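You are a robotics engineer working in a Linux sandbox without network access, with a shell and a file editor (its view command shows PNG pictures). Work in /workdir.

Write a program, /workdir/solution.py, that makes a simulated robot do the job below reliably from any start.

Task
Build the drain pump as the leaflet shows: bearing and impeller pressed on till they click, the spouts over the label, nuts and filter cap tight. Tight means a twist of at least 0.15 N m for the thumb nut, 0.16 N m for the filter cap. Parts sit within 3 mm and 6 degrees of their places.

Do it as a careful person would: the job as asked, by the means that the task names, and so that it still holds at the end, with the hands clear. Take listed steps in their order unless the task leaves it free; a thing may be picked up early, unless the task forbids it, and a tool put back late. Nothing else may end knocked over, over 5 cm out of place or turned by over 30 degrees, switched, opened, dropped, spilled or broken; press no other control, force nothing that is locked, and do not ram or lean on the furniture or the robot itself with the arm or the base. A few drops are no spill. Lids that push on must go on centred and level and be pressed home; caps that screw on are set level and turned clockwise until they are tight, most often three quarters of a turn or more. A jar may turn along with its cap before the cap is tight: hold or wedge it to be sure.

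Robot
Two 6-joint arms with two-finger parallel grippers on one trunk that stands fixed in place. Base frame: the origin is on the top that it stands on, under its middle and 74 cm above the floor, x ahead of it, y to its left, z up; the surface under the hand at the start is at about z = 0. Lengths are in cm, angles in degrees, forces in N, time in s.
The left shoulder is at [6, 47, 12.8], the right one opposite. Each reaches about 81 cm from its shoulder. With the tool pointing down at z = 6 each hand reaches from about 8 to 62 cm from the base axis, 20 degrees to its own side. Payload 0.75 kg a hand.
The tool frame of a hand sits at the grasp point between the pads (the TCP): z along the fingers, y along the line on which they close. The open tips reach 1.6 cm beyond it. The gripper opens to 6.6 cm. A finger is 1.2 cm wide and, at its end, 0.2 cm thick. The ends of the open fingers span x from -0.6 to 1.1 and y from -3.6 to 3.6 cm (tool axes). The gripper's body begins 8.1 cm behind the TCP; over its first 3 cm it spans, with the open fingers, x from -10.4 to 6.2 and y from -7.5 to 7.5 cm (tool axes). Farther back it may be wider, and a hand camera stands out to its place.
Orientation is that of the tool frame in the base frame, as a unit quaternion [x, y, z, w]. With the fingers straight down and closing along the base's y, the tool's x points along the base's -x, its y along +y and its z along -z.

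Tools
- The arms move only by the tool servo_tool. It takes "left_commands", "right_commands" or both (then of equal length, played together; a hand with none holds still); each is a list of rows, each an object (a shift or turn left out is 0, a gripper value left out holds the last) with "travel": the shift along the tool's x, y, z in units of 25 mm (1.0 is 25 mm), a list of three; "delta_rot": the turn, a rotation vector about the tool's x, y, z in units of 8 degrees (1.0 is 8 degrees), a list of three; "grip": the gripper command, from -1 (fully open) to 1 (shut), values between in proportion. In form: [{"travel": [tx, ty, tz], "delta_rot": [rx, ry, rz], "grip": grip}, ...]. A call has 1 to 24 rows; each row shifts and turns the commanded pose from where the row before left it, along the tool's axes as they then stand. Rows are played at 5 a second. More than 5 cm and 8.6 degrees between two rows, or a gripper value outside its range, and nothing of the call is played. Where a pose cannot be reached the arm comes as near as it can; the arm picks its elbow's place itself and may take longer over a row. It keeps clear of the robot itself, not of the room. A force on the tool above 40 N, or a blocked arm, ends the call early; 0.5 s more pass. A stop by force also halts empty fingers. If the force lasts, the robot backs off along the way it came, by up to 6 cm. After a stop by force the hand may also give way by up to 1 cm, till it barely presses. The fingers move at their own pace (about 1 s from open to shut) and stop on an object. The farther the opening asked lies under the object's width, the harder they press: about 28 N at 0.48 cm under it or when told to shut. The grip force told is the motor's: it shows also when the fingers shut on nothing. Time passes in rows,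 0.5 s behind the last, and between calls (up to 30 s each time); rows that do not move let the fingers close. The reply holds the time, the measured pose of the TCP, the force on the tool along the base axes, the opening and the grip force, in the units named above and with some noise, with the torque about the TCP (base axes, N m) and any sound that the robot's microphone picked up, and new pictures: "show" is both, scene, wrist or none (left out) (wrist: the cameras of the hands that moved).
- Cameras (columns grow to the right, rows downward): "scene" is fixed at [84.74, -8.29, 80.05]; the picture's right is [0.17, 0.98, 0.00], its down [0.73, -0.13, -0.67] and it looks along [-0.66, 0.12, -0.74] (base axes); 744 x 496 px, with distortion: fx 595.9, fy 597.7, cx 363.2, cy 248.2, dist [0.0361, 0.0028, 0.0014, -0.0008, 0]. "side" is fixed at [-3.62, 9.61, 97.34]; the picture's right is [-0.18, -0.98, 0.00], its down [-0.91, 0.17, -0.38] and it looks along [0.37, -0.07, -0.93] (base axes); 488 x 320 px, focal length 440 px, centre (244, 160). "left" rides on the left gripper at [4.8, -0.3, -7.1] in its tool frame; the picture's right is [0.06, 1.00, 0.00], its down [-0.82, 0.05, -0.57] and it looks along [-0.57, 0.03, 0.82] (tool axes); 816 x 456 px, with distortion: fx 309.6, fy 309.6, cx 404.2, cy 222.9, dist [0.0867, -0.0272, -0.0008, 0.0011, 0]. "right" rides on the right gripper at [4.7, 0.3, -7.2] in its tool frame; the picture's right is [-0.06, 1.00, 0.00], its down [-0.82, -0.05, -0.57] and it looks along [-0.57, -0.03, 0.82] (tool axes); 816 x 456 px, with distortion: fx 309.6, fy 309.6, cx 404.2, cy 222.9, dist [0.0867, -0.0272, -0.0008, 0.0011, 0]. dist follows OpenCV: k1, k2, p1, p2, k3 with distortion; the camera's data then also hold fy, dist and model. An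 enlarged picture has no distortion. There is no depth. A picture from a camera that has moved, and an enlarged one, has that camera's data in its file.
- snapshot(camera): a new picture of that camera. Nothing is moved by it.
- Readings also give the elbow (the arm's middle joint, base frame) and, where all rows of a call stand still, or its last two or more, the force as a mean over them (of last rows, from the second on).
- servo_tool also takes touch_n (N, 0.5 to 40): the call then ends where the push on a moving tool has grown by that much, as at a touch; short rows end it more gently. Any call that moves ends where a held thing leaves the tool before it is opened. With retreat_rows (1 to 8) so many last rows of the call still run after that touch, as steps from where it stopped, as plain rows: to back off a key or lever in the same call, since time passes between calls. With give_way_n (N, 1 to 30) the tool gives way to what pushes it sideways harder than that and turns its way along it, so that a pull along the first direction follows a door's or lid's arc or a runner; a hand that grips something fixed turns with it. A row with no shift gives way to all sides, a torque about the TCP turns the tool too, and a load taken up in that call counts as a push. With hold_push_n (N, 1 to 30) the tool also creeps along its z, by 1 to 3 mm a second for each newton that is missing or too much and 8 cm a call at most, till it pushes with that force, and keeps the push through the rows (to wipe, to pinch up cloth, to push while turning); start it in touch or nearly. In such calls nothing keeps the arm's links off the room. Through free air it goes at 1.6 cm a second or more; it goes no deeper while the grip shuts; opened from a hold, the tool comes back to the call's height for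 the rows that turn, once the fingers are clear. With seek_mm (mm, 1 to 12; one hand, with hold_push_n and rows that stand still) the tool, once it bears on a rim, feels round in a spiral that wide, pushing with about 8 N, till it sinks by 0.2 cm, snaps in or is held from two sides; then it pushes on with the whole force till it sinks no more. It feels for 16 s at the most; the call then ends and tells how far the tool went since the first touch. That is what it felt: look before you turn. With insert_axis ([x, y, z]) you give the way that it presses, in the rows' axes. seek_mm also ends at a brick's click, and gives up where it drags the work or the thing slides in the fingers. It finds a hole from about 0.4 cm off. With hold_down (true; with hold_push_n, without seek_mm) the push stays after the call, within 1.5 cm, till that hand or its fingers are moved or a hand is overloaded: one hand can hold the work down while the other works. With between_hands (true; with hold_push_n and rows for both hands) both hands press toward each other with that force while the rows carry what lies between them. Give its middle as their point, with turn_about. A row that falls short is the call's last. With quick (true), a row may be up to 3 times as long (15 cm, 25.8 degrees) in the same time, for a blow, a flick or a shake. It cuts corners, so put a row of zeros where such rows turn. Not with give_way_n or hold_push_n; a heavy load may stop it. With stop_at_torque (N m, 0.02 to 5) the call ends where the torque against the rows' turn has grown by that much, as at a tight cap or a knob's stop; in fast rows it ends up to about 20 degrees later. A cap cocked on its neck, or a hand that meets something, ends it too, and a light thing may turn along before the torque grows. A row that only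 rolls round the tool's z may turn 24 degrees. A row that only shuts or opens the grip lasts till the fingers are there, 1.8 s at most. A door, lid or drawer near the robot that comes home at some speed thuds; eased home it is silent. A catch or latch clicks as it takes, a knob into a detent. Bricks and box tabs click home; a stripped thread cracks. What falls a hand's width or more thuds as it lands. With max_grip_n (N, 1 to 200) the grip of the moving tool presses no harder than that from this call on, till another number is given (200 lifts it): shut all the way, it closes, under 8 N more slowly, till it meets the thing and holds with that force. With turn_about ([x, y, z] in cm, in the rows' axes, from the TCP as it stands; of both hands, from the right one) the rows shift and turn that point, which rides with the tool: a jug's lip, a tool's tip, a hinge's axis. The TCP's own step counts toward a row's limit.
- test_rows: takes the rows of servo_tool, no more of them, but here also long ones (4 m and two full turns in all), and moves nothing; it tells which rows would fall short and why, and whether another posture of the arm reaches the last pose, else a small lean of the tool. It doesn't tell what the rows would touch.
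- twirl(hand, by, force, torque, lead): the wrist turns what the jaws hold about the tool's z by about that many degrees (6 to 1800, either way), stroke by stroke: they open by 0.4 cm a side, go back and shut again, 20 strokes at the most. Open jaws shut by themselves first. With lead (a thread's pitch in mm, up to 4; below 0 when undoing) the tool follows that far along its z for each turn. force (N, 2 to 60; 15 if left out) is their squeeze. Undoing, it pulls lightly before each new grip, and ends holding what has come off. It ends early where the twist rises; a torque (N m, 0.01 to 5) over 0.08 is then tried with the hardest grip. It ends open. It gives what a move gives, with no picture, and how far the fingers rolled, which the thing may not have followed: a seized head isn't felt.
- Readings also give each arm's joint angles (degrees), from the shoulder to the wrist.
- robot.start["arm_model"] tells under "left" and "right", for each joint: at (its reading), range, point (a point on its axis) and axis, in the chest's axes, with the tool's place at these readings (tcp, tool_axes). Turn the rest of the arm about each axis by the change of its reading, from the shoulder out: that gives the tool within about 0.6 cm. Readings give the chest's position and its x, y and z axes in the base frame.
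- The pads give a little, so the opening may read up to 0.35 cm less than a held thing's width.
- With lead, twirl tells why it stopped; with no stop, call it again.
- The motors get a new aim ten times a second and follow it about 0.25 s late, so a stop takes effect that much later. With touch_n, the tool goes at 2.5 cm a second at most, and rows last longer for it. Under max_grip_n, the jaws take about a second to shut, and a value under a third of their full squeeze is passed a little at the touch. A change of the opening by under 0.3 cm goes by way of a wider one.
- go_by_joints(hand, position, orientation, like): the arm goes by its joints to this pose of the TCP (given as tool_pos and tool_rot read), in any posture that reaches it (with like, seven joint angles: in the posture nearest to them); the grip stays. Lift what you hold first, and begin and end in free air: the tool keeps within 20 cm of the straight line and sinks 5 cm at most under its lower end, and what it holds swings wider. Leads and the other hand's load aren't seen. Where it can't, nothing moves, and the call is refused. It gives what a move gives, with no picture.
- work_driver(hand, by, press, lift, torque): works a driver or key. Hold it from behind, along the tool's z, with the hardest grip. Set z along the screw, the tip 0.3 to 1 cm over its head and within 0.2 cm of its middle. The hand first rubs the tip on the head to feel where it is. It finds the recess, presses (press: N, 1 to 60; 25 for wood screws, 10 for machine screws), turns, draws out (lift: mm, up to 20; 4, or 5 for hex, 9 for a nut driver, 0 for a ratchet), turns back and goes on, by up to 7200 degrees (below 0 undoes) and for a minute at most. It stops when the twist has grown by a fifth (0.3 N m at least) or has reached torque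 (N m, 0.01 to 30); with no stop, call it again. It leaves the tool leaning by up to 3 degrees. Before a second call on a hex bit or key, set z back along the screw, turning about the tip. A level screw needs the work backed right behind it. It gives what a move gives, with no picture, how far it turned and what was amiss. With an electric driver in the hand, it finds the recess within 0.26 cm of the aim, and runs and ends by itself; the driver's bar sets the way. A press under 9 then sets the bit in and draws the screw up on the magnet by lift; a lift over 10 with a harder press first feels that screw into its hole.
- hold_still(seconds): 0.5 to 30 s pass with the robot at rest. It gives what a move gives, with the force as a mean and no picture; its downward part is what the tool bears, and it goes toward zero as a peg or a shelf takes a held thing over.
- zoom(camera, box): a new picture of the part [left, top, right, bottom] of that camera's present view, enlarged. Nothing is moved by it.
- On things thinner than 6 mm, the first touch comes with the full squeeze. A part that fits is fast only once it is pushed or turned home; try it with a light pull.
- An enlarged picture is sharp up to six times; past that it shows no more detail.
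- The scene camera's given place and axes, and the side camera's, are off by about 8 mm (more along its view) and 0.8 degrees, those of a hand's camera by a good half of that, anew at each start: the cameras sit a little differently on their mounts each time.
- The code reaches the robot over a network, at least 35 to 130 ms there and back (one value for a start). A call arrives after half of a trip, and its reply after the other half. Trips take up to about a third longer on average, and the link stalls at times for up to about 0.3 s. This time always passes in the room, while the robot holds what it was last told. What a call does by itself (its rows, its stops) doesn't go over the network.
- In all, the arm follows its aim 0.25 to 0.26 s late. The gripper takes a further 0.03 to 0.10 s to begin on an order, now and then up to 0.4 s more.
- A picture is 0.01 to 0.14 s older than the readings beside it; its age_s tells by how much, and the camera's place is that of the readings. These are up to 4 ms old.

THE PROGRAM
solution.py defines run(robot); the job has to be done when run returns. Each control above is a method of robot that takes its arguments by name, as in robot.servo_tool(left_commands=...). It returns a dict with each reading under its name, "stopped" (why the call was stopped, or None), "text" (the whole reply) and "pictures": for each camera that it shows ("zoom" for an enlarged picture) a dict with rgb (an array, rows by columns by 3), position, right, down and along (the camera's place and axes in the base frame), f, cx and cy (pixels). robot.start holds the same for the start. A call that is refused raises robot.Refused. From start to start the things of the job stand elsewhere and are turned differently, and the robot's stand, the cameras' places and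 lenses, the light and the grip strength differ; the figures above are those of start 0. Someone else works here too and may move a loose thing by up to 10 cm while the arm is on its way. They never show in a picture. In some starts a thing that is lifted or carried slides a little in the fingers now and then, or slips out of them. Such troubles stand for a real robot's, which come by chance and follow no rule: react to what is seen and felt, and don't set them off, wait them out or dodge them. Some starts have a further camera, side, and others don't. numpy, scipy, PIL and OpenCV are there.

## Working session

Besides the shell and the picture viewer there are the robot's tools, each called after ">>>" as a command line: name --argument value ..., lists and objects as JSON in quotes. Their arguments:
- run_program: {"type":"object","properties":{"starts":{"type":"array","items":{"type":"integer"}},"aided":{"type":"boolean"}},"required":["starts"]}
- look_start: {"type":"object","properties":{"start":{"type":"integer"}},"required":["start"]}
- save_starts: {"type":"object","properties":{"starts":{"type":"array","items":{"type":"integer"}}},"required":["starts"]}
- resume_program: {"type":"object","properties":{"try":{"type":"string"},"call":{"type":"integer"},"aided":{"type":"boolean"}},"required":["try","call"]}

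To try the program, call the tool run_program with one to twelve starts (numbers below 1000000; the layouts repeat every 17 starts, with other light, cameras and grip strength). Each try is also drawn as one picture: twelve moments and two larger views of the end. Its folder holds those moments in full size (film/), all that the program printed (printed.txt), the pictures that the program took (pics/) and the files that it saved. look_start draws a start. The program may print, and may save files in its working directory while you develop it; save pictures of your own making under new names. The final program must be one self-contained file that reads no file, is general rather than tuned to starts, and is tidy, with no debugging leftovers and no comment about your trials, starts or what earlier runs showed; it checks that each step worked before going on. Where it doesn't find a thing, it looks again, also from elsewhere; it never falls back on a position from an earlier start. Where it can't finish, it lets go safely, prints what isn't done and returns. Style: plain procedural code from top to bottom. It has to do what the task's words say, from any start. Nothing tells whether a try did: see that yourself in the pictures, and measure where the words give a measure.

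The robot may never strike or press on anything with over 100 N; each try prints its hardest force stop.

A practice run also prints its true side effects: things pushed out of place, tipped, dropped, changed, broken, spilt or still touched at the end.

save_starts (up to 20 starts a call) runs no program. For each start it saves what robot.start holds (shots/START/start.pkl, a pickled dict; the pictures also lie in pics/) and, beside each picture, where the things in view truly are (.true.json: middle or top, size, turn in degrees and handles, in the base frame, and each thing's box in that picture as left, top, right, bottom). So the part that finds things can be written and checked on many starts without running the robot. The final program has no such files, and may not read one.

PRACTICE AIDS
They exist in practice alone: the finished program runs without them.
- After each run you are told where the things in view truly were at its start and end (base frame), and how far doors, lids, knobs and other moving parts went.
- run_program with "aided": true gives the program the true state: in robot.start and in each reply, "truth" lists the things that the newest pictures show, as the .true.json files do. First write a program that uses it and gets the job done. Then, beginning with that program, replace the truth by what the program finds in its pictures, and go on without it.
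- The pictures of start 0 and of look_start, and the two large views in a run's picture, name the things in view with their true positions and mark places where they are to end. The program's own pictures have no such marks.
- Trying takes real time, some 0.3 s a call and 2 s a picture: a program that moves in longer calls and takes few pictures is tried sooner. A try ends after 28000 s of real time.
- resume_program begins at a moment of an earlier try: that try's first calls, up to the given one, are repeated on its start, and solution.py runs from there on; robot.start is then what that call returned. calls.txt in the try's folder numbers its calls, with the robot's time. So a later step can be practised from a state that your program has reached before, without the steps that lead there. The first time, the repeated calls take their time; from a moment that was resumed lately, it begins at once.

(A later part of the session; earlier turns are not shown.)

```bash
cd /workdir && ls -la . src exp runs
```

```text
.:
total 332
drwxr-xr-x  8 agent agent   4096 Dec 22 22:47 .
drwxr-xr-x 22 root  root    4096 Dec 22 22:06 ..
-rw-r--r--  1 agent agent 199115 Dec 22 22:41 cal.pkl
-rw-r--r--  1 agent agent   1594 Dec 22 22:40 dev.py
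-rw-r--r--  1 agent agent   2564 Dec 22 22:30 dimfit.py
drwxr-xr-x  2 agent agent   4096 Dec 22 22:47 exp
-rw-r--r--  1 agent agent    739 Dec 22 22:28 mont.py
-rw-r--r--  1 agent agent   3345 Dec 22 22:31 motor_fit.pkl
drwxr-xr-x  2 agent agent   4096 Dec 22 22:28 pics
-rw-r--r--  1 agent agent   3999 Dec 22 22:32 pmodels.py
drwxr-xr-x 12 agent agent   4096 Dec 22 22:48 runs
drwxr-xr-x 19 agent agent   4096 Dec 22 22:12 shots
-rw-r--r--  1 agent agent  48188 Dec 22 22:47 solution.py
drwxr-xr-x  2 agent agent   4096 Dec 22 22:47 src
drwxr-xr-x  3 agent agent   4096 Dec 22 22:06 start0
-rw-r--r--  1 agent agent    581 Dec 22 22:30 t1.py
-rw-r--r--  1 agent agent   1124 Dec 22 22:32 t2.py
-rw-r--r--  1 agent agent   1003 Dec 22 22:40 t3.py
-rw-r--r--  1 agent agent   1770 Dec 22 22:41 t4.py
-rw-r--r--  1 agent agent    877 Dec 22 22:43 t5.py
-rw-r--r--  1 agent agent   1292 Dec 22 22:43 t6.py
-rw-r--r--  1 agent agent   2761 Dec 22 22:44 t7.py
-rw-r--r--  1 agent agent   1401 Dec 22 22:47 tv.py

exp:
total 28
drwxr-xr-x 2 agent agent 4096 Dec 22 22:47 .
drwxr-xr-x 8 agent agent 4096 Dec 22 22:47 ..
-rw-r--r-- 1 agent agent 1665 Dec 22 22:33 cal1.py
-rw-r--r-- 1 agent agent 4230 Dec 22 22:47 e1.py
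-rw-r--r-- 1 agent agent 1069 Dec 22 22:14 id1.py
-rw-r--r-- 1 agent agent 1474 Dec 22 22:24 look1.py

runs:
total 48
drwxr-xr-x 12 agent agent 4096 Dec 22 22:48 .
drwxr-xr-x  8 agent agent 4096 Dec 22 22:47 ..
drwxr-xr-x  4 agent agent 4096 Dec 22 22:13 002_start0
drwxr-xr-x  4 agent agent 4096 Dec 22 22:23 003_start0
drwxr-xr-x  4 agent agent 4096 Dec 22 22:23 003_start3
drwxr-xr-x  4 agent agent 4096 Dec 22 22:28 004_start24
drwxr-xr-x  4 agent agent 4096 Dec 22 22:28 004_start7
drwxr-xr-x  4 agent agent 4096 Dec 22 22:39 005_start0
drwxr-xr-x  4 agent agent 4096 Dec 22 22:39 005_start15
drwxr-xr-x  4 agent agent 4096 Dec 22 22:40 005_start7
drwxr-xr-x  4 agent agent 4096 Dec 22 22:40 005_start8
drwxr-xr-x  5 agent agent 4096 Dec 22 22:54 006_start0

src:
total 72
drwxr-xr-x 2 agent agent 4096 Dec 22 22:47 .
drwxr-xr-x 8 agent agent 4096 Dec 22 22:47 ..
-rw-r--r-- 1 agent agent 2530 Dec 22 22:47 a_head.py
-rw-r--r-- 1 agent agent 5999 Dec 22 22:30 b_geom.py
-rw-r--r-- 1 agent agent 4810 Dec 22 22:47 c_models.py
-rw-r--r-- 1 agent agent 9974 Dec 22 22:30 d_fit.py
-rw-r--r-- 1 agent agent 7813 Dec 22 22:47 e_arm.py
-rw-r--r-- 1 agent agent 9644 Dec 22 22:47 f_see.py
-rw-r--r-- 1 agent agent 1540 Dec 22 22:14 kin0.py
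-rw-r--r-- 1 agent agent 1276 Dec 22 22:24 mot0.py
-rw-r--r-- 1 agent agent 3188 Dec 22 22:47 trace.py
```

```bash
cd /workdir && cat src/a_head.py src/b_geom.py src/c_models.py
```

```text
"""Builds the drain pump: rotor, bearing, impeller, seal ring, housing, thumb nuts, filter and cap.

Every part is located by fitting a 3-D model of its edges to the pictures. Lengths are in cm, angles in degrees;
a pose is a 4 x 4 matrix.
"""
import cv2
import numpy as np
from scipy.ndimage import gaussian_filter1d
from scipy.spatial import ConvexHull
from scipy.spatial.transform import Rotation

UP = np.array([0.0, 0.0, 1.0])


# ---------------------------------------------------------------- poses

def shift(x=0.0, y=0.0, z=0.0):
    pose = np.eye(4)
    pose[:3, 3] = x, y, z
    return pose


def turn(axis, degrees):
    i, j = {'x': (1, 2), 'y': (2, 0), 'z': (0, 1)}[axis]
    pose = np.eye(4)
    pose[i, i] = pose[j, j] = np.cos(np.radians(degrees))
    pose[j, i] = np.sin(np.radians(degrees))
    pose[i, j] = -pose[j, i]
    return pose


def unit(vector):
    return np.asarray(vector, float) / (np.linalg.norm(vector, axis=-1, keepdims=True) + 1e-12)


def inverse(pose):
    result = np.eye(4)
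    result[:3, :3] = pose[:3, :3].T
    result[:3, 3] = -pose[:3, :3].T @ pose[:3, 3]
    return result


def apply(pose, points):
    return np.asarray(points, float) @ pose[:3, :3].T + pose[:3, 3]


def nudged(pose, step):
    """The pose shifted by step[:3] and turned about its own origin by the rotation vector step[3:] (radians)."""
    result = pose.copy()
    result[:3, :3] = Rotation.from_rotvec(step[3:]).as_matrix() @ pose[:3, :3]
    result[:3, 3] += step[:3]
    return result


def step_between(start, end):
    return np.r_[end[:3, 3] - start[:3, 3], Rotation.from_matrix(end[:3, :3] @ start[:3, :3].T).as_rotvec()]


def cross_matrix(v):
    return np.array([[0, -v[2], v[1]], [v[2], 0, -v[0]], [-v[1], v[0], 0.0]])


def wrapped(angle, period=360.0):
    return (angle + period / 2) % period - period / 2


def angle_between(a, b):
    return np.degrees(np.arctan2(np.linalg.norm(np.cross(a, b)), np.dot(a, b)))


def heading(vector):
    return np.degrees(np.arctan2(vector[1], vector[0]))


def tilt(pose):
    return angle_between(pose[:3, 2], UP)


def swung(pose, old, new):
    """The pose turned about its origin by the least rotation that takes the direction old to new."""
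    return nudged(pose, np.r_[0, 0, 0, unit(np.cross(old, new)) * np.radians(angle_between(old, new))])


def spread(across, height, lean, spin):
    """Covariance of a pose from its standard deviations in cm and degrees."""
    return np.diag(np.r_[across, across, height, np.radians([lean, lean, spin])] ** 2)


# ---------------------------------------------------------------- solids and their visible edges

def lathe(profile, place=np.eye(4), smooth=()):
    """A turned solid; the profile runs through (radius, height) with the material on its left."""
    return {'profile': np.array(profile, float), 'place': place, 'smooth': smooth}


def block(corners, place=np.eye(4), drawn=True):
    """The convex solid spanned by the corners, with its planes and its sharp edges."""
    points = apply(place, corners)
    hull = ConvexHull(points)
    edges = []
    for face, neighbours in enumerate(hull.neighbors):
        for other in neighbours:
            if drawn and other > face and hull.equations[face, :3] @ hull.equations[other, :3] < 0.85:
                edges.append(sorted(set(hull.simplices[face]) & set(hull.simplices[other])))
    return {'planes': np.unique(hull.equations.round(6), axis=0), 'edges': [points[edge] for edge in sorted(edges)]}


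def box(xs, ys, zs, place=np.eye(4), drawn=True):
    return block([(x, y, z) for x in xs for y in ys for z in zs], place, drawn)


def fractions(length, spacing, least=1):
    count = max(least, int(round(length / spacing)))
    return (np.arange(count) + 0.5) / count


def make_model(solids, spacing):
    """Collects the solids and samples points and tangents along their sharp edges."""
    points, tangents = [np.zeros((0, 3))], [np.zeros((0, 3))]
    for solid in solids:
        for a, b in solid.get('edges', ()):
            along = fractions(np.linalg.norm(b - a), spacing)[:, None]
            points.append(a + along * (b - a))
            tangents.append(np.tile(unit(b - a), (len(along), 1)))
        for index, (radius, height) in enumerate(solid.get('profile', ())):
            closing = index > 0 and np.allclose(solid['profile'][0], (radius, height))
            if radius > 0 and index not in solid['smooth'] and not closing:
                angle = 2 * np.pi * fractions(2 * np.pi * radius, spacing, 12)
                cos, sin, zero = np.cos(angle), np.sin(angle), np.zeros(len(angle))
                points.append(apply(solid['place'], np.c_[radius * cos, radius * sin, zero + height]))
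                tangents.append(np.c_[-sin, cos, zero] @ solid['place'][:3, :3].T)
    return {'solids': solids, 'spacing': spacing, 'points': np.vstack(points), 'tangents': np.vstack(tangents)}


def hides(model, eye, points):
    """Which of the points (in the model's frame) the model hides from the eye."""
    hidden = np.zeros(len(points), bool)
    reach = np.linalg.norm(eye - points, axis=1, keepdims=True)
    rays = (eye - points) / reach
    with np.errstate(divide='ignore', invalid='ignore'):
        for solid in model['solids']:
            if 'planes' in solid:
                normals, offsets = solid['planes'][:, :3], solid['planes'][:, 3]
                rate = rays @ normals.T + 1e-12
                crossing = -(points @ normals.T + offsets + 0.004) / rate
                enter = np.where(rate < 0, crossing, 0).max(axis=1, initial=0)
                hidden |= enter < np.minimum(np.where(rate > 0, crossing, np.inf).min(axis=1), reach[:, 0])
                continue
            p, d = apply(inverse(solid['place']), points), rays @ solid['place'][:3, :3]
            (r0, z0), (dr, dz) = solid['profile'][:-1].T, np.diff(solid['profile'], axis=0).T
            flat = np.abs(dz) < 1e-6
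            slope = dr / np.where(flat, 1, dz)
            radius, growth = r0 + slope * (p[:, 2:] - z0), slope * d[:, 2:]
            a = d[:, :1] ** 2 + d[:, 1:2] ** 2 - growth ** 2
            b = p[:, :1] * d[:, :1] + p[:, 1:2] * d[:, 1:2] - radius * growth
            root = np.sqrt(b * b - a * (p[:, :1] ** 2 + p[:, 1:2] ** 2 - radius ** 2))
            for sign in (-1, 1):
                t = np.where(flat, (z0 - p[:, 2:]) / d[:, 2:], (-b + sign * root) / a)
                r = np.hypot(p[:, :1] + t * d[:, :1], p[:, 1:2] + t * d[:, 1:2])
                along = np.where(flat, (r - r0) / dr, (p[:, 2:] + t * d[:, 2:] - z0) / dz)
                hidden |= ((t > 0.02) & (t < reach) & (along >= 0) & (along <= 1)).any(axis=1)
    return hidden


def outlines(model, eye):
    """Points and tangents where the turned surfaces curve out of sight."""
    points, tangents = [np.zeros((0, 3))], [np.zeros((0, 3))]
    for solid in model['solids']:
        if 'profile' not in solid:
            continue
        x, y, z = apply(inverse(solid['place']), eye)
        for (r0, z0), (r1, z1) in zip(solid['profile'][:-1], solid['profile'][1:]):
            if z1 - z0 < 0.15 or max(r0, r1) == 0:
                continue
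            cosine = (r0 + (r1 - r0) / (z1 - z0) * (z - z0)) / max(np.hypot(x, y), 1e-6)
            for sign in (-1, 1) if abs(cosine) < 0.95 else ():
                angle = np.arctan2(y, x) + sign * np.arccos(cosine)
                a, b = apply(solid['place'], [(r * np.cos(angle), r * np.sin(angle), h) for r, h in ((r0, z0), (r1, z1))])
                along = fractions(z1 - z0, model['spacing'])[:, None]
                points.append(a + along * (b - a))
                tangents.append(np.tile(unit(b - a), (len(along), 1)))
    return np.vstack(points), np.vstack(tangents)


def visible_edges(model, pose, view, screens=(), margin=3):
    """The model's edge points and tangents (its own frame) that the view shows past the screening (model, pose) pairs."""
    eye = apply(inverse(pose), view['pose'][:3, 3])
    points, tangents = (np.vstack(pair) for pair in zip((model['points'], model['tangents']), outlines(model, eye)))
    keep = np.abs((unit(eye - points) * tangents).sum(axis=1)) < 0.97
    if margin is not None:
        keep &= in_view(view, apply(pose, points), margin)
    points, tangents = points[keep], tangents[keep]
    for screen, place in [(model, pose), *screens]:
        keep = ~hides(screen, apply(inverse(place), view['pose'][:3, 3]), apply(inverse(place) @ pose, points))
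        points, tangents = points[keep], tangents[keep]
    return points, tangents


# ---------------------------------------------------------------- the parts of the kit

POST_CIRCLE = 5.6
POSTS = [turn('z', angle) @ shift(y=POST_CIRCLE) for angle in (0, 120, 240)]


def motor_solids():
    """The origin lies under the bore; the label faces -y."""
    corners = [(5.8, 6.2), (-5.8, 6.2), (-5.8, -4.0), (5.8, -4.0)]
    plate = [(x + 0.78 * np.cos(a), y + 0.78 * np.sin(a), z) for k, (x, y) in enumerate(corners)
             for a in np.radians(90 * k + np.arange(0, 91, 22.5)) for z in (0.03, 0.28)]
    solids = [block(plate),
              lathe([(0, 4.0), (3.7, 4.0), (3.7, 4.59), (2.7, 4.59), (2.7, 5.28), (2.58, 5.4), (2.39, 5.4), (2.39, 4.59),
                     (1.065, 4.59), (1.065, 0.4), (0, 0.4)], smooth=(9,)),
              box((-2.2, 2.2), (-2, 2), (0.3, 3.9), drawn=False),
              box((-3.1, 3.1), (-4.0, -1.2), (0.3, 3.4), drawn=False),
              box((-2.44, 2.44), (-4.78, -4.03), (0.3, 2.84))]
    for post in POSTS:
        solids.append(lathe([(0.59, 0.3), (0.59, 7.63), (0.293, 7.63), (0.293, 9.2), (0.193, 9.3), (0, 9.3)], post, (3,)))
        solids.append(box((-0.385, 0.385), (-2.0, -0.4), (4.02, 4.585), post))
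    return solids


def housing_solids():
    """The spouts face -y."""
    solids = [lathe([(0, 0.06), (3.5, 0.06), (3.5, 3.33), (3.3, 3.5), (2.5, 3.5), (2.5, 7.59), (1.98, 7.59), (1.98, 3.5),
                     (1.25, 3.5), (1.25, 0.5), (0, 0.5)], smooth=(3, 7, 9))]
    for post in POSTS:
        solids.append(lathe([(0.354, 3.1), (1.005, 3.1), (1.005, 3.47), (0.354, 3.47), (0.354, 3.1)], post))
        solids.append(box((-0.79, 0.79), (-2.5, -0.6), (3.105, 3.465), post))
        solids.append(box((-0.76, 0.76), (-2.5, -0.6), (3.05, 3.52), post, drawn=False))
    for height, radius, end in ((5.1, 1.4, 6.2), (1.8, 1.0, 6.77)):
        solids.append(lathe([(radius, 2.2), (radius, end - 0.62), (radius + 0.12, end - 0.6), (radius, end),
                             (radius - 0.21, end), (radius - 0.21, 2.2)], shift(z=height) @ turn('x', 90), (0, 1, 5)))
    return solids


MODELS = {
    'motor': make_model(motor_solids(), 0.25),
    'rotor': make_model([lathe([(0, 0.03), (0.945, 0.03), (0.945, 3.55), (0.298, 3.56), (0.298, 6.12), (0.208, 6.2),
                                (0, 6.2)], smooth=(4,))], 0.1),
    'bearing': make_model([lathe([(0.327, 0), (0.95, 0), (0.95, 0.37), (1.375, 0.37), (1.375, 1.12), (1.295, 1.2),
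                                  (0.327, 1.2), (0.327, 0)])], 0.08),
    'impeller': make_model([lathe([(0, 0.03), (1.7, 0.03), (1.7, 0.285), (0.6, 0.285), (0.6, 1.57), (0, 1.57)])]
                           + [box((0.4, 1.695), (-0.113, 0.113), (0.285, 1.51), turn('z', a)) for a in (0, 90, 180, 270)], 0.1),
    'ring': make_model([lathe([(2.755, 0.07), (3.1, 0.07), (3.1, 0.43), (2.755, 0.43), (2.755, 0.07)])], 0.2),
    'housing': make_model(housing_solids(), 0.2),
    'nut': make_model([lathe([(0.321, 0), (0.7, 0), (0.7, 0.43), (1.07, 0.43), (1.07, 1.52), (0.99, 1.6), (0.321, 1.6),
                              (0.321, 0)])], 0.07),
    'filter': make_model([lathe([(0, 0), (1.754, 0), (1.754, 0.3), (1.754, 3.48), (1.9, 3.48), (1.9, 3.83), (0, 3.83)]),
                          box((-1.09, 1.09), (-0.23, 0.23), (3.83, 5.2))], 0.12),
    'cap': make_model([lathe([(0, 0.05), (2.85, 0.05), (2.85, 2.58), (2.73, 2.7), (0, 2.7)]),
                       box((-2.08, 2.08), (-0.38, 0.38), (2.7, 3.76))], 0.15),
}
SYMMETRY = {'motor': 360, 'rotor': 0, 'bearing': 0, 'impeller': 90, 'ring': 0, 'housing': 360, 'nut': 0, 'filter': 180,
            'cap': 180}
TIP = np.array([0.3, 0.0, 1.6])


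def finger_corners(gap, side, length):
    """A finger's near and far, inner and outer corners at a length behind its tip, in the tool frame."""
    return [(x, side * (gap / 2 + y), TIP[2] - length) for x in (TIP[0] + 0.515 + 0.19 * length, TIP[0] - 0.515 - 0.355 * length)
            for y in (0.097 * length, 0.08 + 0.47 * length)]


def finger_outline(gap):
    """The finger edges that stand out against the board in the hand's own camera."""
    edges = []
    for side in (-1, 1):
        tip, back = np.array(finger_corners(gap, side, 0)), np.array(finger_corners(gap, side, 3))
        edges += [(tip[0], tip[2]), (tip[1], back[1]), (tip[2], back[2])]
    return make_model([{'edges': edges}], 0.1) | {'solids': []}


def finger_screen(gap):
    """What the fingers hide from the hand's own camera."""
    solids = []
    for side in (-1, 1):
        solids.append(block(finger_corners(gap - 0.08, side, -0.06) + finger_corners(gap, side, 7.5), shift(x=0.03), False))
        solids.append(block([(x, side * (gap / 2 + y), z) for x, z in ((1.5, -2.0), (2.6, -3.6), (2.6, -7.5), (-2, -7.5))
                             for y in (0.5, 5)], drawn=False))
    return make_model(solids, 1)
```

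```bash
cd /workdir && cat src/d_fit.py src/e_arm.py
```

```text
# ---------------------------------------------------------------- fitting models to pictures

def camera_pose(picture):
    pose = shift(*picture['position'])
    pose[:3, :3] = Rotation.from_matrix(np.c_[picture['right'], picture['down'], picture['along']]).as_matrix()
    return pose


def make_view(picture):
    """An undistorted picture with its camera's data and the level of its grain."""
    image = np.asarray(picture['rgb'], np.float32)
    f, centre = float(picture['f']), np.array([picture['cx'], picture['cy']], float) - 0.5
    if picture.get('dist') is not None:
        lens = np.array([[f, 0, centre[0]], [0, picture.get('fy', f), centre[1]], [0, 0, 1]])
        plain = np.array([[f, 0, centre[0]], [0, f, centre[1]], [0, 0, 1]])
        maps = cv2.initUndistortRectifyMap(lens, np.asarray(picture['dist'], float), None, plain, image.shape[1::-1],
                                           cv2.CV_32FC1)
        image = cv2.remap(image, *maps, cv2.INTER_LINEAR, borderMode=cv2.BORDER_REPLICATE)
    soft = cv2.GaussianBlur(image, (0, 0), 1.0)
    grain = np.percentile(np.linalg.norm(soft[:, 2:] - soft[:, :-2], axis=2)[::3, ::3], 50) / 2
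    return {'image': image, 'pose': camera_pose(picture), 'f': f, 'centre': centre, 'grain': max(grain, 0.3),
            'size': np.array(image.shape[1::-1]), 'fields': {}, 'screens': []}


def project(view, points):
    local = apply(inverse(view['pose']), points)
    return view['centre'] + view['f'] * local[..., :2] / np.maximum(local[..., 2:], 0.1)


def in_view(view, points, margin=0):
    pixels = project(view, points)
    return ((pixels >= margin) & (pixels <= view['size'] - 1 - margin)).all(axis=-1)


def sight_line(view, pixel):
    return view['pose'][:3, :3] @ unit(np.r_[(np.asarray(pixel) - view['centre']) / view['f'], 1])


def at_height(view, pixel, height):
    eye, ray = view['pose'][:3, 3], sight_line(view, pixel)
    return eye + ray * (height - eye[2]) / min(ray[2], -1e-3)


def edge_pixels(view, pose, points, tangents):
    """Pixels and unit normals of edge points."""
    pixels = project(view, apply(pose, points))
    along = unit(project(view, apply(pose, points + 0.01 * tangents)) - pixels)
    return pixels, np.c_[-along[:, 1], along[:, 0]]


def sample(image, pixels):
    pixels = pixels.astype(np.float32)
    return cv2.remap(image, pixels[..., 0], pixels[..., 1], cv2.INTER_LINEAR, borderMode=cv2.BORDER_REPLICATE)


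def edges_across(view, pixels, normals, reach):
    """Offsets along the normals and weights of the clearest edges within reach of each pixel."""
    offsets = np.arange(-reach - 3, reach + 4)
    line = pixels[:, None] + offsets[None, :, None] * normals[:, None]
    side = np.c_[normals[:, 1], -normals[:, 0]][:, None]
    strips = [sample(view['image'], line + k * side) for k in (-3, -1.5, 0, 1.5, 3)]
    across = np.linalg.norm(gaussian_filter1d(sum(strips) / 5, 1.0, axis=1, order=1), axis=2)
    along = np.linalg.norm(gaussian_filter1d((strips[3] + strips[4] - strips[0] - strips[1]) / 9, 1.0, axis=1), axis=2)
    left, mid, right = across[:, 2:-4], across[:, 3:-3], across[:, 4:-2]
    clear = np.maximum(mid - 1.5 * along[:, 3:-3] - 0.6 * view['grain'], 0) * ((mid > left) & (mid >= right))
    best = np.argsort(-clear, axis=1)[:, :5]
    left, mid, right, clear = (np.take_along_axis(v, best, axis=1) for v in (left, mid, right, clear))
    places = best - reach + np.clip(0.5 * (left - right) / np.minimum(left - 2 * mid + right, -1e-6), -0.5, 0.5)
    return places, clear / (clear + 1.2 * view['grain'])


def edge_jacobian(view, pose, points, normals):
    """How far each edge point moves along its normal (pixels) for a step of the pose."""
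    world = apply(pose, points)
    local = apply(inverse(view['pose']), world)
    slope = np.c_[normals, -(normals * local[:, :2]).sum(axis=1) / local[:, 2]] * view['f'] / local[:, 2:]
    slope = slope @ view['pose'][:3, :3].T
    return np.c_[slope, np.cross(world - pose[:3, 3], slope)]


def refine(model, pose, prior, covariance, view, screens=(), reaches=(12, 6, 3)):
    """Pulls the model's edges onto those of the picture; gives the pose, its information matrix and the share matched."""
    stiffness = np.linalg.inv(covariance)
    fit = {'pose': pose, 'information': np.zeros((6, 6)), 'score': 0.0, 'count': 0}
    for reach in reaches:
        points, tangents = visible_edges(model, pose, view, [*view['screens'], *screens])
        if len(points) < 12:
            return fit
        pixels, normals = edge_pixels(view, pose, points, tangents)
        places, weights = edges_across(view, pixels, normals, reach)
        jacobian = edge_jacobian(view, pose, points, normals)
        away, step = step_between(prior, pose), np.zeros(6)
        for sigma in np.geomspace(reach / 2.2, max(reach / 8, 0.7), 12):
            misses = places - (jacobian @ step)[:, None]
            pull = weights * np.exp(-0.5 * (misses / sigma) ** 2)
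            total = pull.sum(axis=1)
            trust = total / (total + 0.15) * min(1.0, 60 / len(points)) / sigma ** 2
            information = jacobian.T @ (jacobian * trust[:, None])
            wanted = (pull * places).sum(axis=1) / (total + 1e-9)
            step = np.linalg.solve(information + stiffness, jacobian.T @ (trust * wanted) - stiffness @ away)
        pose = nudged(pose, step)
        matched = (weights * np.exp(-0.5 * ((places - (jacobian @ step)[:, None]) / 1.2) ** 2)).max(axis=1)
        fit = {'pose': pose, 'information': information, 'score': matched.mean(), 'count': len(points)}
    return fit


def edge_field(view, scale):
    """Edge directions (as doubled angles) of the reduced picture, each with a strength between 0 and 1."""
    if scale not in view['fields']:
        image = cv2.resize(view['image'], None, fx=1 / scale, fy=1 / scale, interpolation=cv2.INTER_AREA)
        image = cv2.GaussianBlur(image, (0, 0), 0.8)
        gx, gy = (cv2.Scharr(image, cv2.CV_32F, *order) / 32 for order in ((1, 0), (0, 1)))
        power = (gx * gx + gy * gy).sum(axis=2)
        floor = (2.2 * view['grain'] / scale ** 0.5) ** 2 + (0.025 * image.mean(axis=2)) ** 2
        weight = 1 / (power + floor + 0.5 * cv2.GaussianBlur(power, (0, 0), 2.5))
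        view['fields'][scale] = np.dstack([(gx * gx - gy * gy).sum(axis=2) * weight,
                                           2 * (gx * gy).sum(axis=2) * weight]).astype(np.float32)
    return view['fields'][scale]


def direction_maps(view, scale):
    """For each of twelve directions, how well the edge at each pixel of the reduced picture agrees with it."""
    if ('maps', scale) not in view['fields']:
        field = edge_field(view, scale)
        strength = np.linalg.norm(field, axis=2)
        maps = []
        for angle in np.arange(12) * np.pi / 6:
            agreement = np.maximum(field @ np.float32([np.cos(angle), np.sin(angle)]), 0) / (strength + 1e-6)
            maps.append(cv2.GaussianBlur(strength * (agreement ** 4 - 0.15), (0, 0), 0.7))
        view['fields']['maps', scale] = np.stack(maps)
    return view['fields']['maps', scale]


def slide_scores(view, pixels, normals, scale, low, high):
    """How well the edge points match when slid by each offset from low to high (pixels of the reduced picture)."""
    maps = direction_maps(view, scale)
    cells = np.round((pixels + 0.5) / scale - 0.5).astype(int)
    bins = np.round(np.arctan2(normals[:, 1], normals[:, 0]) * 12 / np.pi).astype(int) % 12
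    entries = np.unique(np.c_[cells, bins], axis=0)
    entries = entries[np.linspace(0, len(entries) - 1, min(len(entries), 300)).astype(int)]
    scores = np.zeros((high[1] - low[1] + 1, high[0] - low[0] + 1), np.float32)
    for x, y, direction in entries:
        x0, y0 = max(x + low[0], 0), max(y + low[1], 0)
        patch = maps[direction, y0:max(y + high[1] + 1, 0), x0:max(x + high[0] + 1, 0)]
        scores[y0 - y - low[1]:, x0 - x - low[0]:][:patch.shape[0], :patch.shape[1]] += patch
    return scores / max(len(entries), 1)


def peaks(scores, count, apart):
    """The best local maxima as (value, (column, row))."""
    rows, columns = np.nonzero(scores >= cv2.dilate(scores, np.ones((2 * apart + 1,) * 2, np.uint8)))
    order = np.argsort(-scores[rows, columns])[:count]
    return [(float(scores[rows[k], columns[k]]), np.array([columns[k], rows[k]])) for k in order]


def search(model, guesses, covariance, view, slack, screens=(), keep=4):
    """The best fit of the model among the guessed poses, each slid across the picture by up to slack (cm)."""
    eye = view['pose'][:3, 3]
    middle, extent = model['points'].mean(axis=0), np.ptp(model['points'], axis=0)[:2].mean()
    per_cm = view['f'] / np.linalg.norm(apply(guesses[0], middle) - eye)
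    scale = int(np.clip(round(per_cm * extent ** 0.5 / 32), 1, 8))
    reach = int(np.ceil(slack * per_cm / scale))
    found = []
    for guess in guesses:
        screening = [*view['screens'], *screens] if slack < 1 else screens
        points, tangents = visible_edges(model, guess, view, screening, -reach * scale // 2)
        if len(points) < 12:
            continue
        scores = slide_scores(view, *edge_pixels(view, guess, points, tangents), scale, (-reach, -reach), (reach, reach))
        centre = apply(guess, middle)
        for value, cell in peaks(scores, 2, 2):
            sideways = cross_matrix(sight_line(view, project(view, centre) + (cell - reach) * scale))
            gain = covariance[:3, :3] @ sideways.T @ np.linalg.pinv(sideways @ covariance[:3, :3] @ sideways.T, 1e-6)
            found.append((value, shift(*gain @ sideways @ (eye - centre)) @ guess))
    found.sort(key=lambda entry: -entry[0])
    fits = [refine(model, pose, pose, covariance, view, screens, (2 * scale + 4, scale + 4, 4, 3)) for _, pose in found[:keep]]
    nothing = {'pose': guesses[0], 'information': np.zeros((6, 6)), 'score': 0.0, 'count': 0}
    return max(fits, key=lambda fit: fit['score'] * fit['count'] / (fit['count'] + 30), default=nothing)


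# ---------------------------------------------------------------- the arms

UPPER_ARM, ELBOW_KINK, FOREARM, HAND_LENGTH = 30.585, 11.227, 30.0, 19.97
JOINT_LOW = np.array([-170, -98, 24, -85, 12, -166])
JOINT_HIGH = np.array([170, 66, 172, 85, 122, 166])
STICKING = np.array([0.3, 0.55, 0.33, 0.12, 0.05, 0.25])
DOWN = np.diag([-1.0, 1.0, -1.0, 1.0])


def call(job, tool, **arguments):
    """Calls a tool of the robot and keeps its readings."""
    reply = getattr(job['robot'], tool)(**arguments)
    job['readings'].update({key: value for key, value in reply.items() if key != 'pictures'})
    return reply


def reading(arm, name):
    return arm['job']['readings'][f"{arm['name']}_{name}"]


def read_pose(arm):
    pose = shift(*reading(arm, 'tool_pos'))
    pose[:3, :3] = Rotation.from_quat(reading(arm, 'tool_rot')).as_matrix()
    return pose


def make_arm(job, name):
    """An arm's state; 'errors' holds its six joint offsets and the six errors of its camera's mount."""
    start = job['robot'].start
    picture = start['pictures'].get(name) or call(job, 'snapshot', camera=name)['pictures'][name]
    links = start['arm_model'][name]
    arm = {'job': job, 'name': name, 'sense': np.sign(links['axis'][0][2]), 'errors': np.zeros(12), 'lag': np.zeros(6),
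           'shoulder': np.add(start['chest position'], links['point'][1]), 'held': None, 'hold': None,
           'lens': {key: make_view(picture)[key] for key in ('f', 'centre', 'size')}}
    arm['mount'] = inverse(read_pose(arm)) @ camera_pose(picture)
    return arm


def chain(arm, joints):
    """The tool's pose at these joint angles, and a point on and the direction of each joint's axis."""
    sense = arm['sense']
    links = [('z', sense, 0, 0), ('y', 1, ELBOW_KINK, UPPER_ARM), ('y', 1, -ELBOW_KINK, FOREARM),
             ('z', sense, 0, 0), ('y', 1, 0, 0), ('z', sense, 0, HAND_LENGTH)]
    pose, axes = shift(*arm['shoulder']), []
    for (axis, sign, zero, length), angle in zip(links, joints):
        axes.append((pose[:3, 3], sign * pose[:3, 'xyz'.index(axis)]))
        pose = pose @ turn(axis, sign * angle + zero) @ shift(z=length)
    return pose, axes


def solve_joints(arm, pose):
    """The joint angles for a pose; beyond its reach the arm is left straight."""
    wrist = pose[:3, 3] - HAND_LENGTH * pose[:3, 2] - arm['shoulder']
    bend = np.arccos(np.clip((wrist @ wrist - UPPER_ARM ** 2 - FOREARM ** 2) / (2 * UPPER_ARM * FOREARM), -1, 1))
    lean = (np.arctan2(np.hypot(*wrist[:2]), wrist[2])
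            - np.arctan2(FOREARM * np.sin(bend), UPPER_ARM + FOREARM * np.cos(bend)))
    rest = (turn('z', heading(wrist)) @ turn('y', np.degrees(lean + bend)))[:3, :3].T @ pose[:3, :3]
    return np.array([arm['sense'] * heading(wrist), np.degrees(lean) - ELBOW_KINK, np.degrees(bend) + ELBOW_KINK,
                     arm['sense'] * heading(rest[:, 2]), np.degrees(np.arccos(np.clip(rest[2, 2], -1, 1))),
                     arm['sense'] * heading([-rest[2, 0], rest[2, 1]])])


def joints_of(arm):
    """The true joint angles: the readings with the calibrated offsets."""
    return solve_joints(arm, read_pose(arm)) + arm['errors'][:6]


def tool_pose(arm):
    return chain(arm, joints_of(arm))[0]


def reaches(arm, pose):
    true = solve_joints(arm, pose)
    read = true - arm['errors'][:6]
    return bool(true[2] >= JOINT_LOW[2] and np.all(read >= JOINT_LOW) and np.all(read <= JOINT_HIGH))


def grip_for(gap):
    return float(np.clip(1 - gap / 3.3, -1, 1))


def play(arm, aims, gap=None, rest=0, **options):
    """Plays the steps between successive joint aims as rows; gives the last reply."""
    poses = [chain(arm, aim - arm['errors'][:6])[0] for aim in aims]
    rows = []
    for before, after in zip(poses, poses[1:]):
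        step = step_between(np.eye(4), inverse(before) @ after)
        pieces = int(max(np.linalg.norm(step[:3]) / 4.9, np.degrees(np.linalg.norm(step[3:])) / 8.5)) + 1
        rows += [{'travel': (step[:3] / pieces / 2.5).tolist(), 'delta_rot': (np.degrees(step[3:]) / pieces / 8).tolist()}
                 for _ in range(pieces)]
    rows += [{} for _ in range(rest)]
    if gap is not None:
        rows[0]['grip'] = grip_for(gap)
    for first in range(0, len(rows), 24):
        reply = call(arm['job'], 'servo_tool', **{arm['name'] + '_commands': rows[first:first + 24]}, **options)
        if reply['stopped']:
            break
    return reply


def drive(arm, path, **options):
    """Moves through the joint angles, aiming past each by what the joint's friction holds back."""
    last, lag = joints_of(arm), arm['lag']
    aims = [last + lag]
    for joints in path:
        lag = np.clip(lag + 12 * (joints - last), -STICKING, STICKING)
        aims.append(joints + lag)
        last = joints
    reply = play(arm, aims, **options)
    arm['lag'] = lag
    return reply


def path_through(arm, poses, pace):
    """Joint angles along straight lines through the poses, at most pace (cm) apart and slowing toward each."""
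    joints, path = joints_of(arm), []
    for pose in poses:
        start, goal = chain(arm, joints)[0], solve_joints(arm, pose)
        swing = max(np.abs(goal - joints).max(), np.degrees(np.linalg.norm(step_between(start, pose)[3:])))
        count = int(np.ceil(max(np.linalg.norm(pose[:3, 3] - start[:3, 3]) / pace, swing / 7.5, 1)))
        for share in np.r_[np.arange(1, count), count - 0.3, count] / count:
            between = chain(arm, joints + share * (goal - joints))[0]
            between[:3, 3] = start[:3, 3] + share * (pose[:3, 3] - start[:3, 3])
            straight, rounded = solve_joints(arm, between), joints + share * (goal - joints)
            path.append(straight if reaches(arm, between) and np.abs(straight - rounded).max() < 40 else rounded)
        joints = goal
    return path


def move(arm, *poses, pace=3.0, **options):
    return drive(arm, path_through(arm, poses, pace), **options)


def settle(arm, pose, within=0.3, tries=3):
    """Repeats a move in free air until the soft joints have come near enough."""
    for _ in range(tries):
        miss = step_between(tool_pose(arm), pose)
        if np.linalg.norm(miss[:3]) < within and np.degrees(np.linalg.norm(miss[3:])) < 3 * within:
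            return
        drive(arm, [solve_joints(arm, pose)], rest=1)


def lowered(arm, joints, point, height):
    """The joint angles after the shoulder alone has brought a point of the tool to a height."""
    joints = joints.copy()
    for _ in range(3):
        pose, axes = chain(arm, joints)
        place = apply(pose, point)
        joints[1] += np.degrees((height - place[2]) / np.cross(axes[1][1], place - axes[1][0])[2])
    return joints


def trim(arm, point, target, within=0.04, tries=7):
    """Turns waist and elbow, the finest joints, until lowering the shoulder would land a point of the tool on the target."""
    for attempt in range(tries + 1):
        joints = joints_of(arm)
        landings = [apply(chain(arm, lowered(arm, joints + change, point, target[2]))[0], point)[:2]
                    for change in (np.zeros(6), np.eye(6)[0], np.eye(6)[2])]
        miss = target[:2] - landings[0]
        if np.linalg.norm(miss) < within * (1 + attempt / 6) or attempt == tries:
            return np.linalg.norm(miss)
        slopes = np.c_[landings[1] - landings[0], landings[2] - landings[0]]
        change = np.linalg.solve(slopes, miss)
        change[np.abs(change) * np.linalg.norm(slopes, axis=0) < 0.6 * within] = 0
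        joints[[0, 2]] += np.clip(0.85 * change, -2, 2)
        drive(arm, [joints], rest=1)


def set_gap(arm, gap, **options):
    """Opens or shuts the fingers; gives the opening that they came to."""
    call(arm['job'], 'servo_tool', **{arm['name'] + '_commands': [{'grip': grip_for(gap)}, {}]}, **options)
    return reading(arm, 'finger_gap')
```

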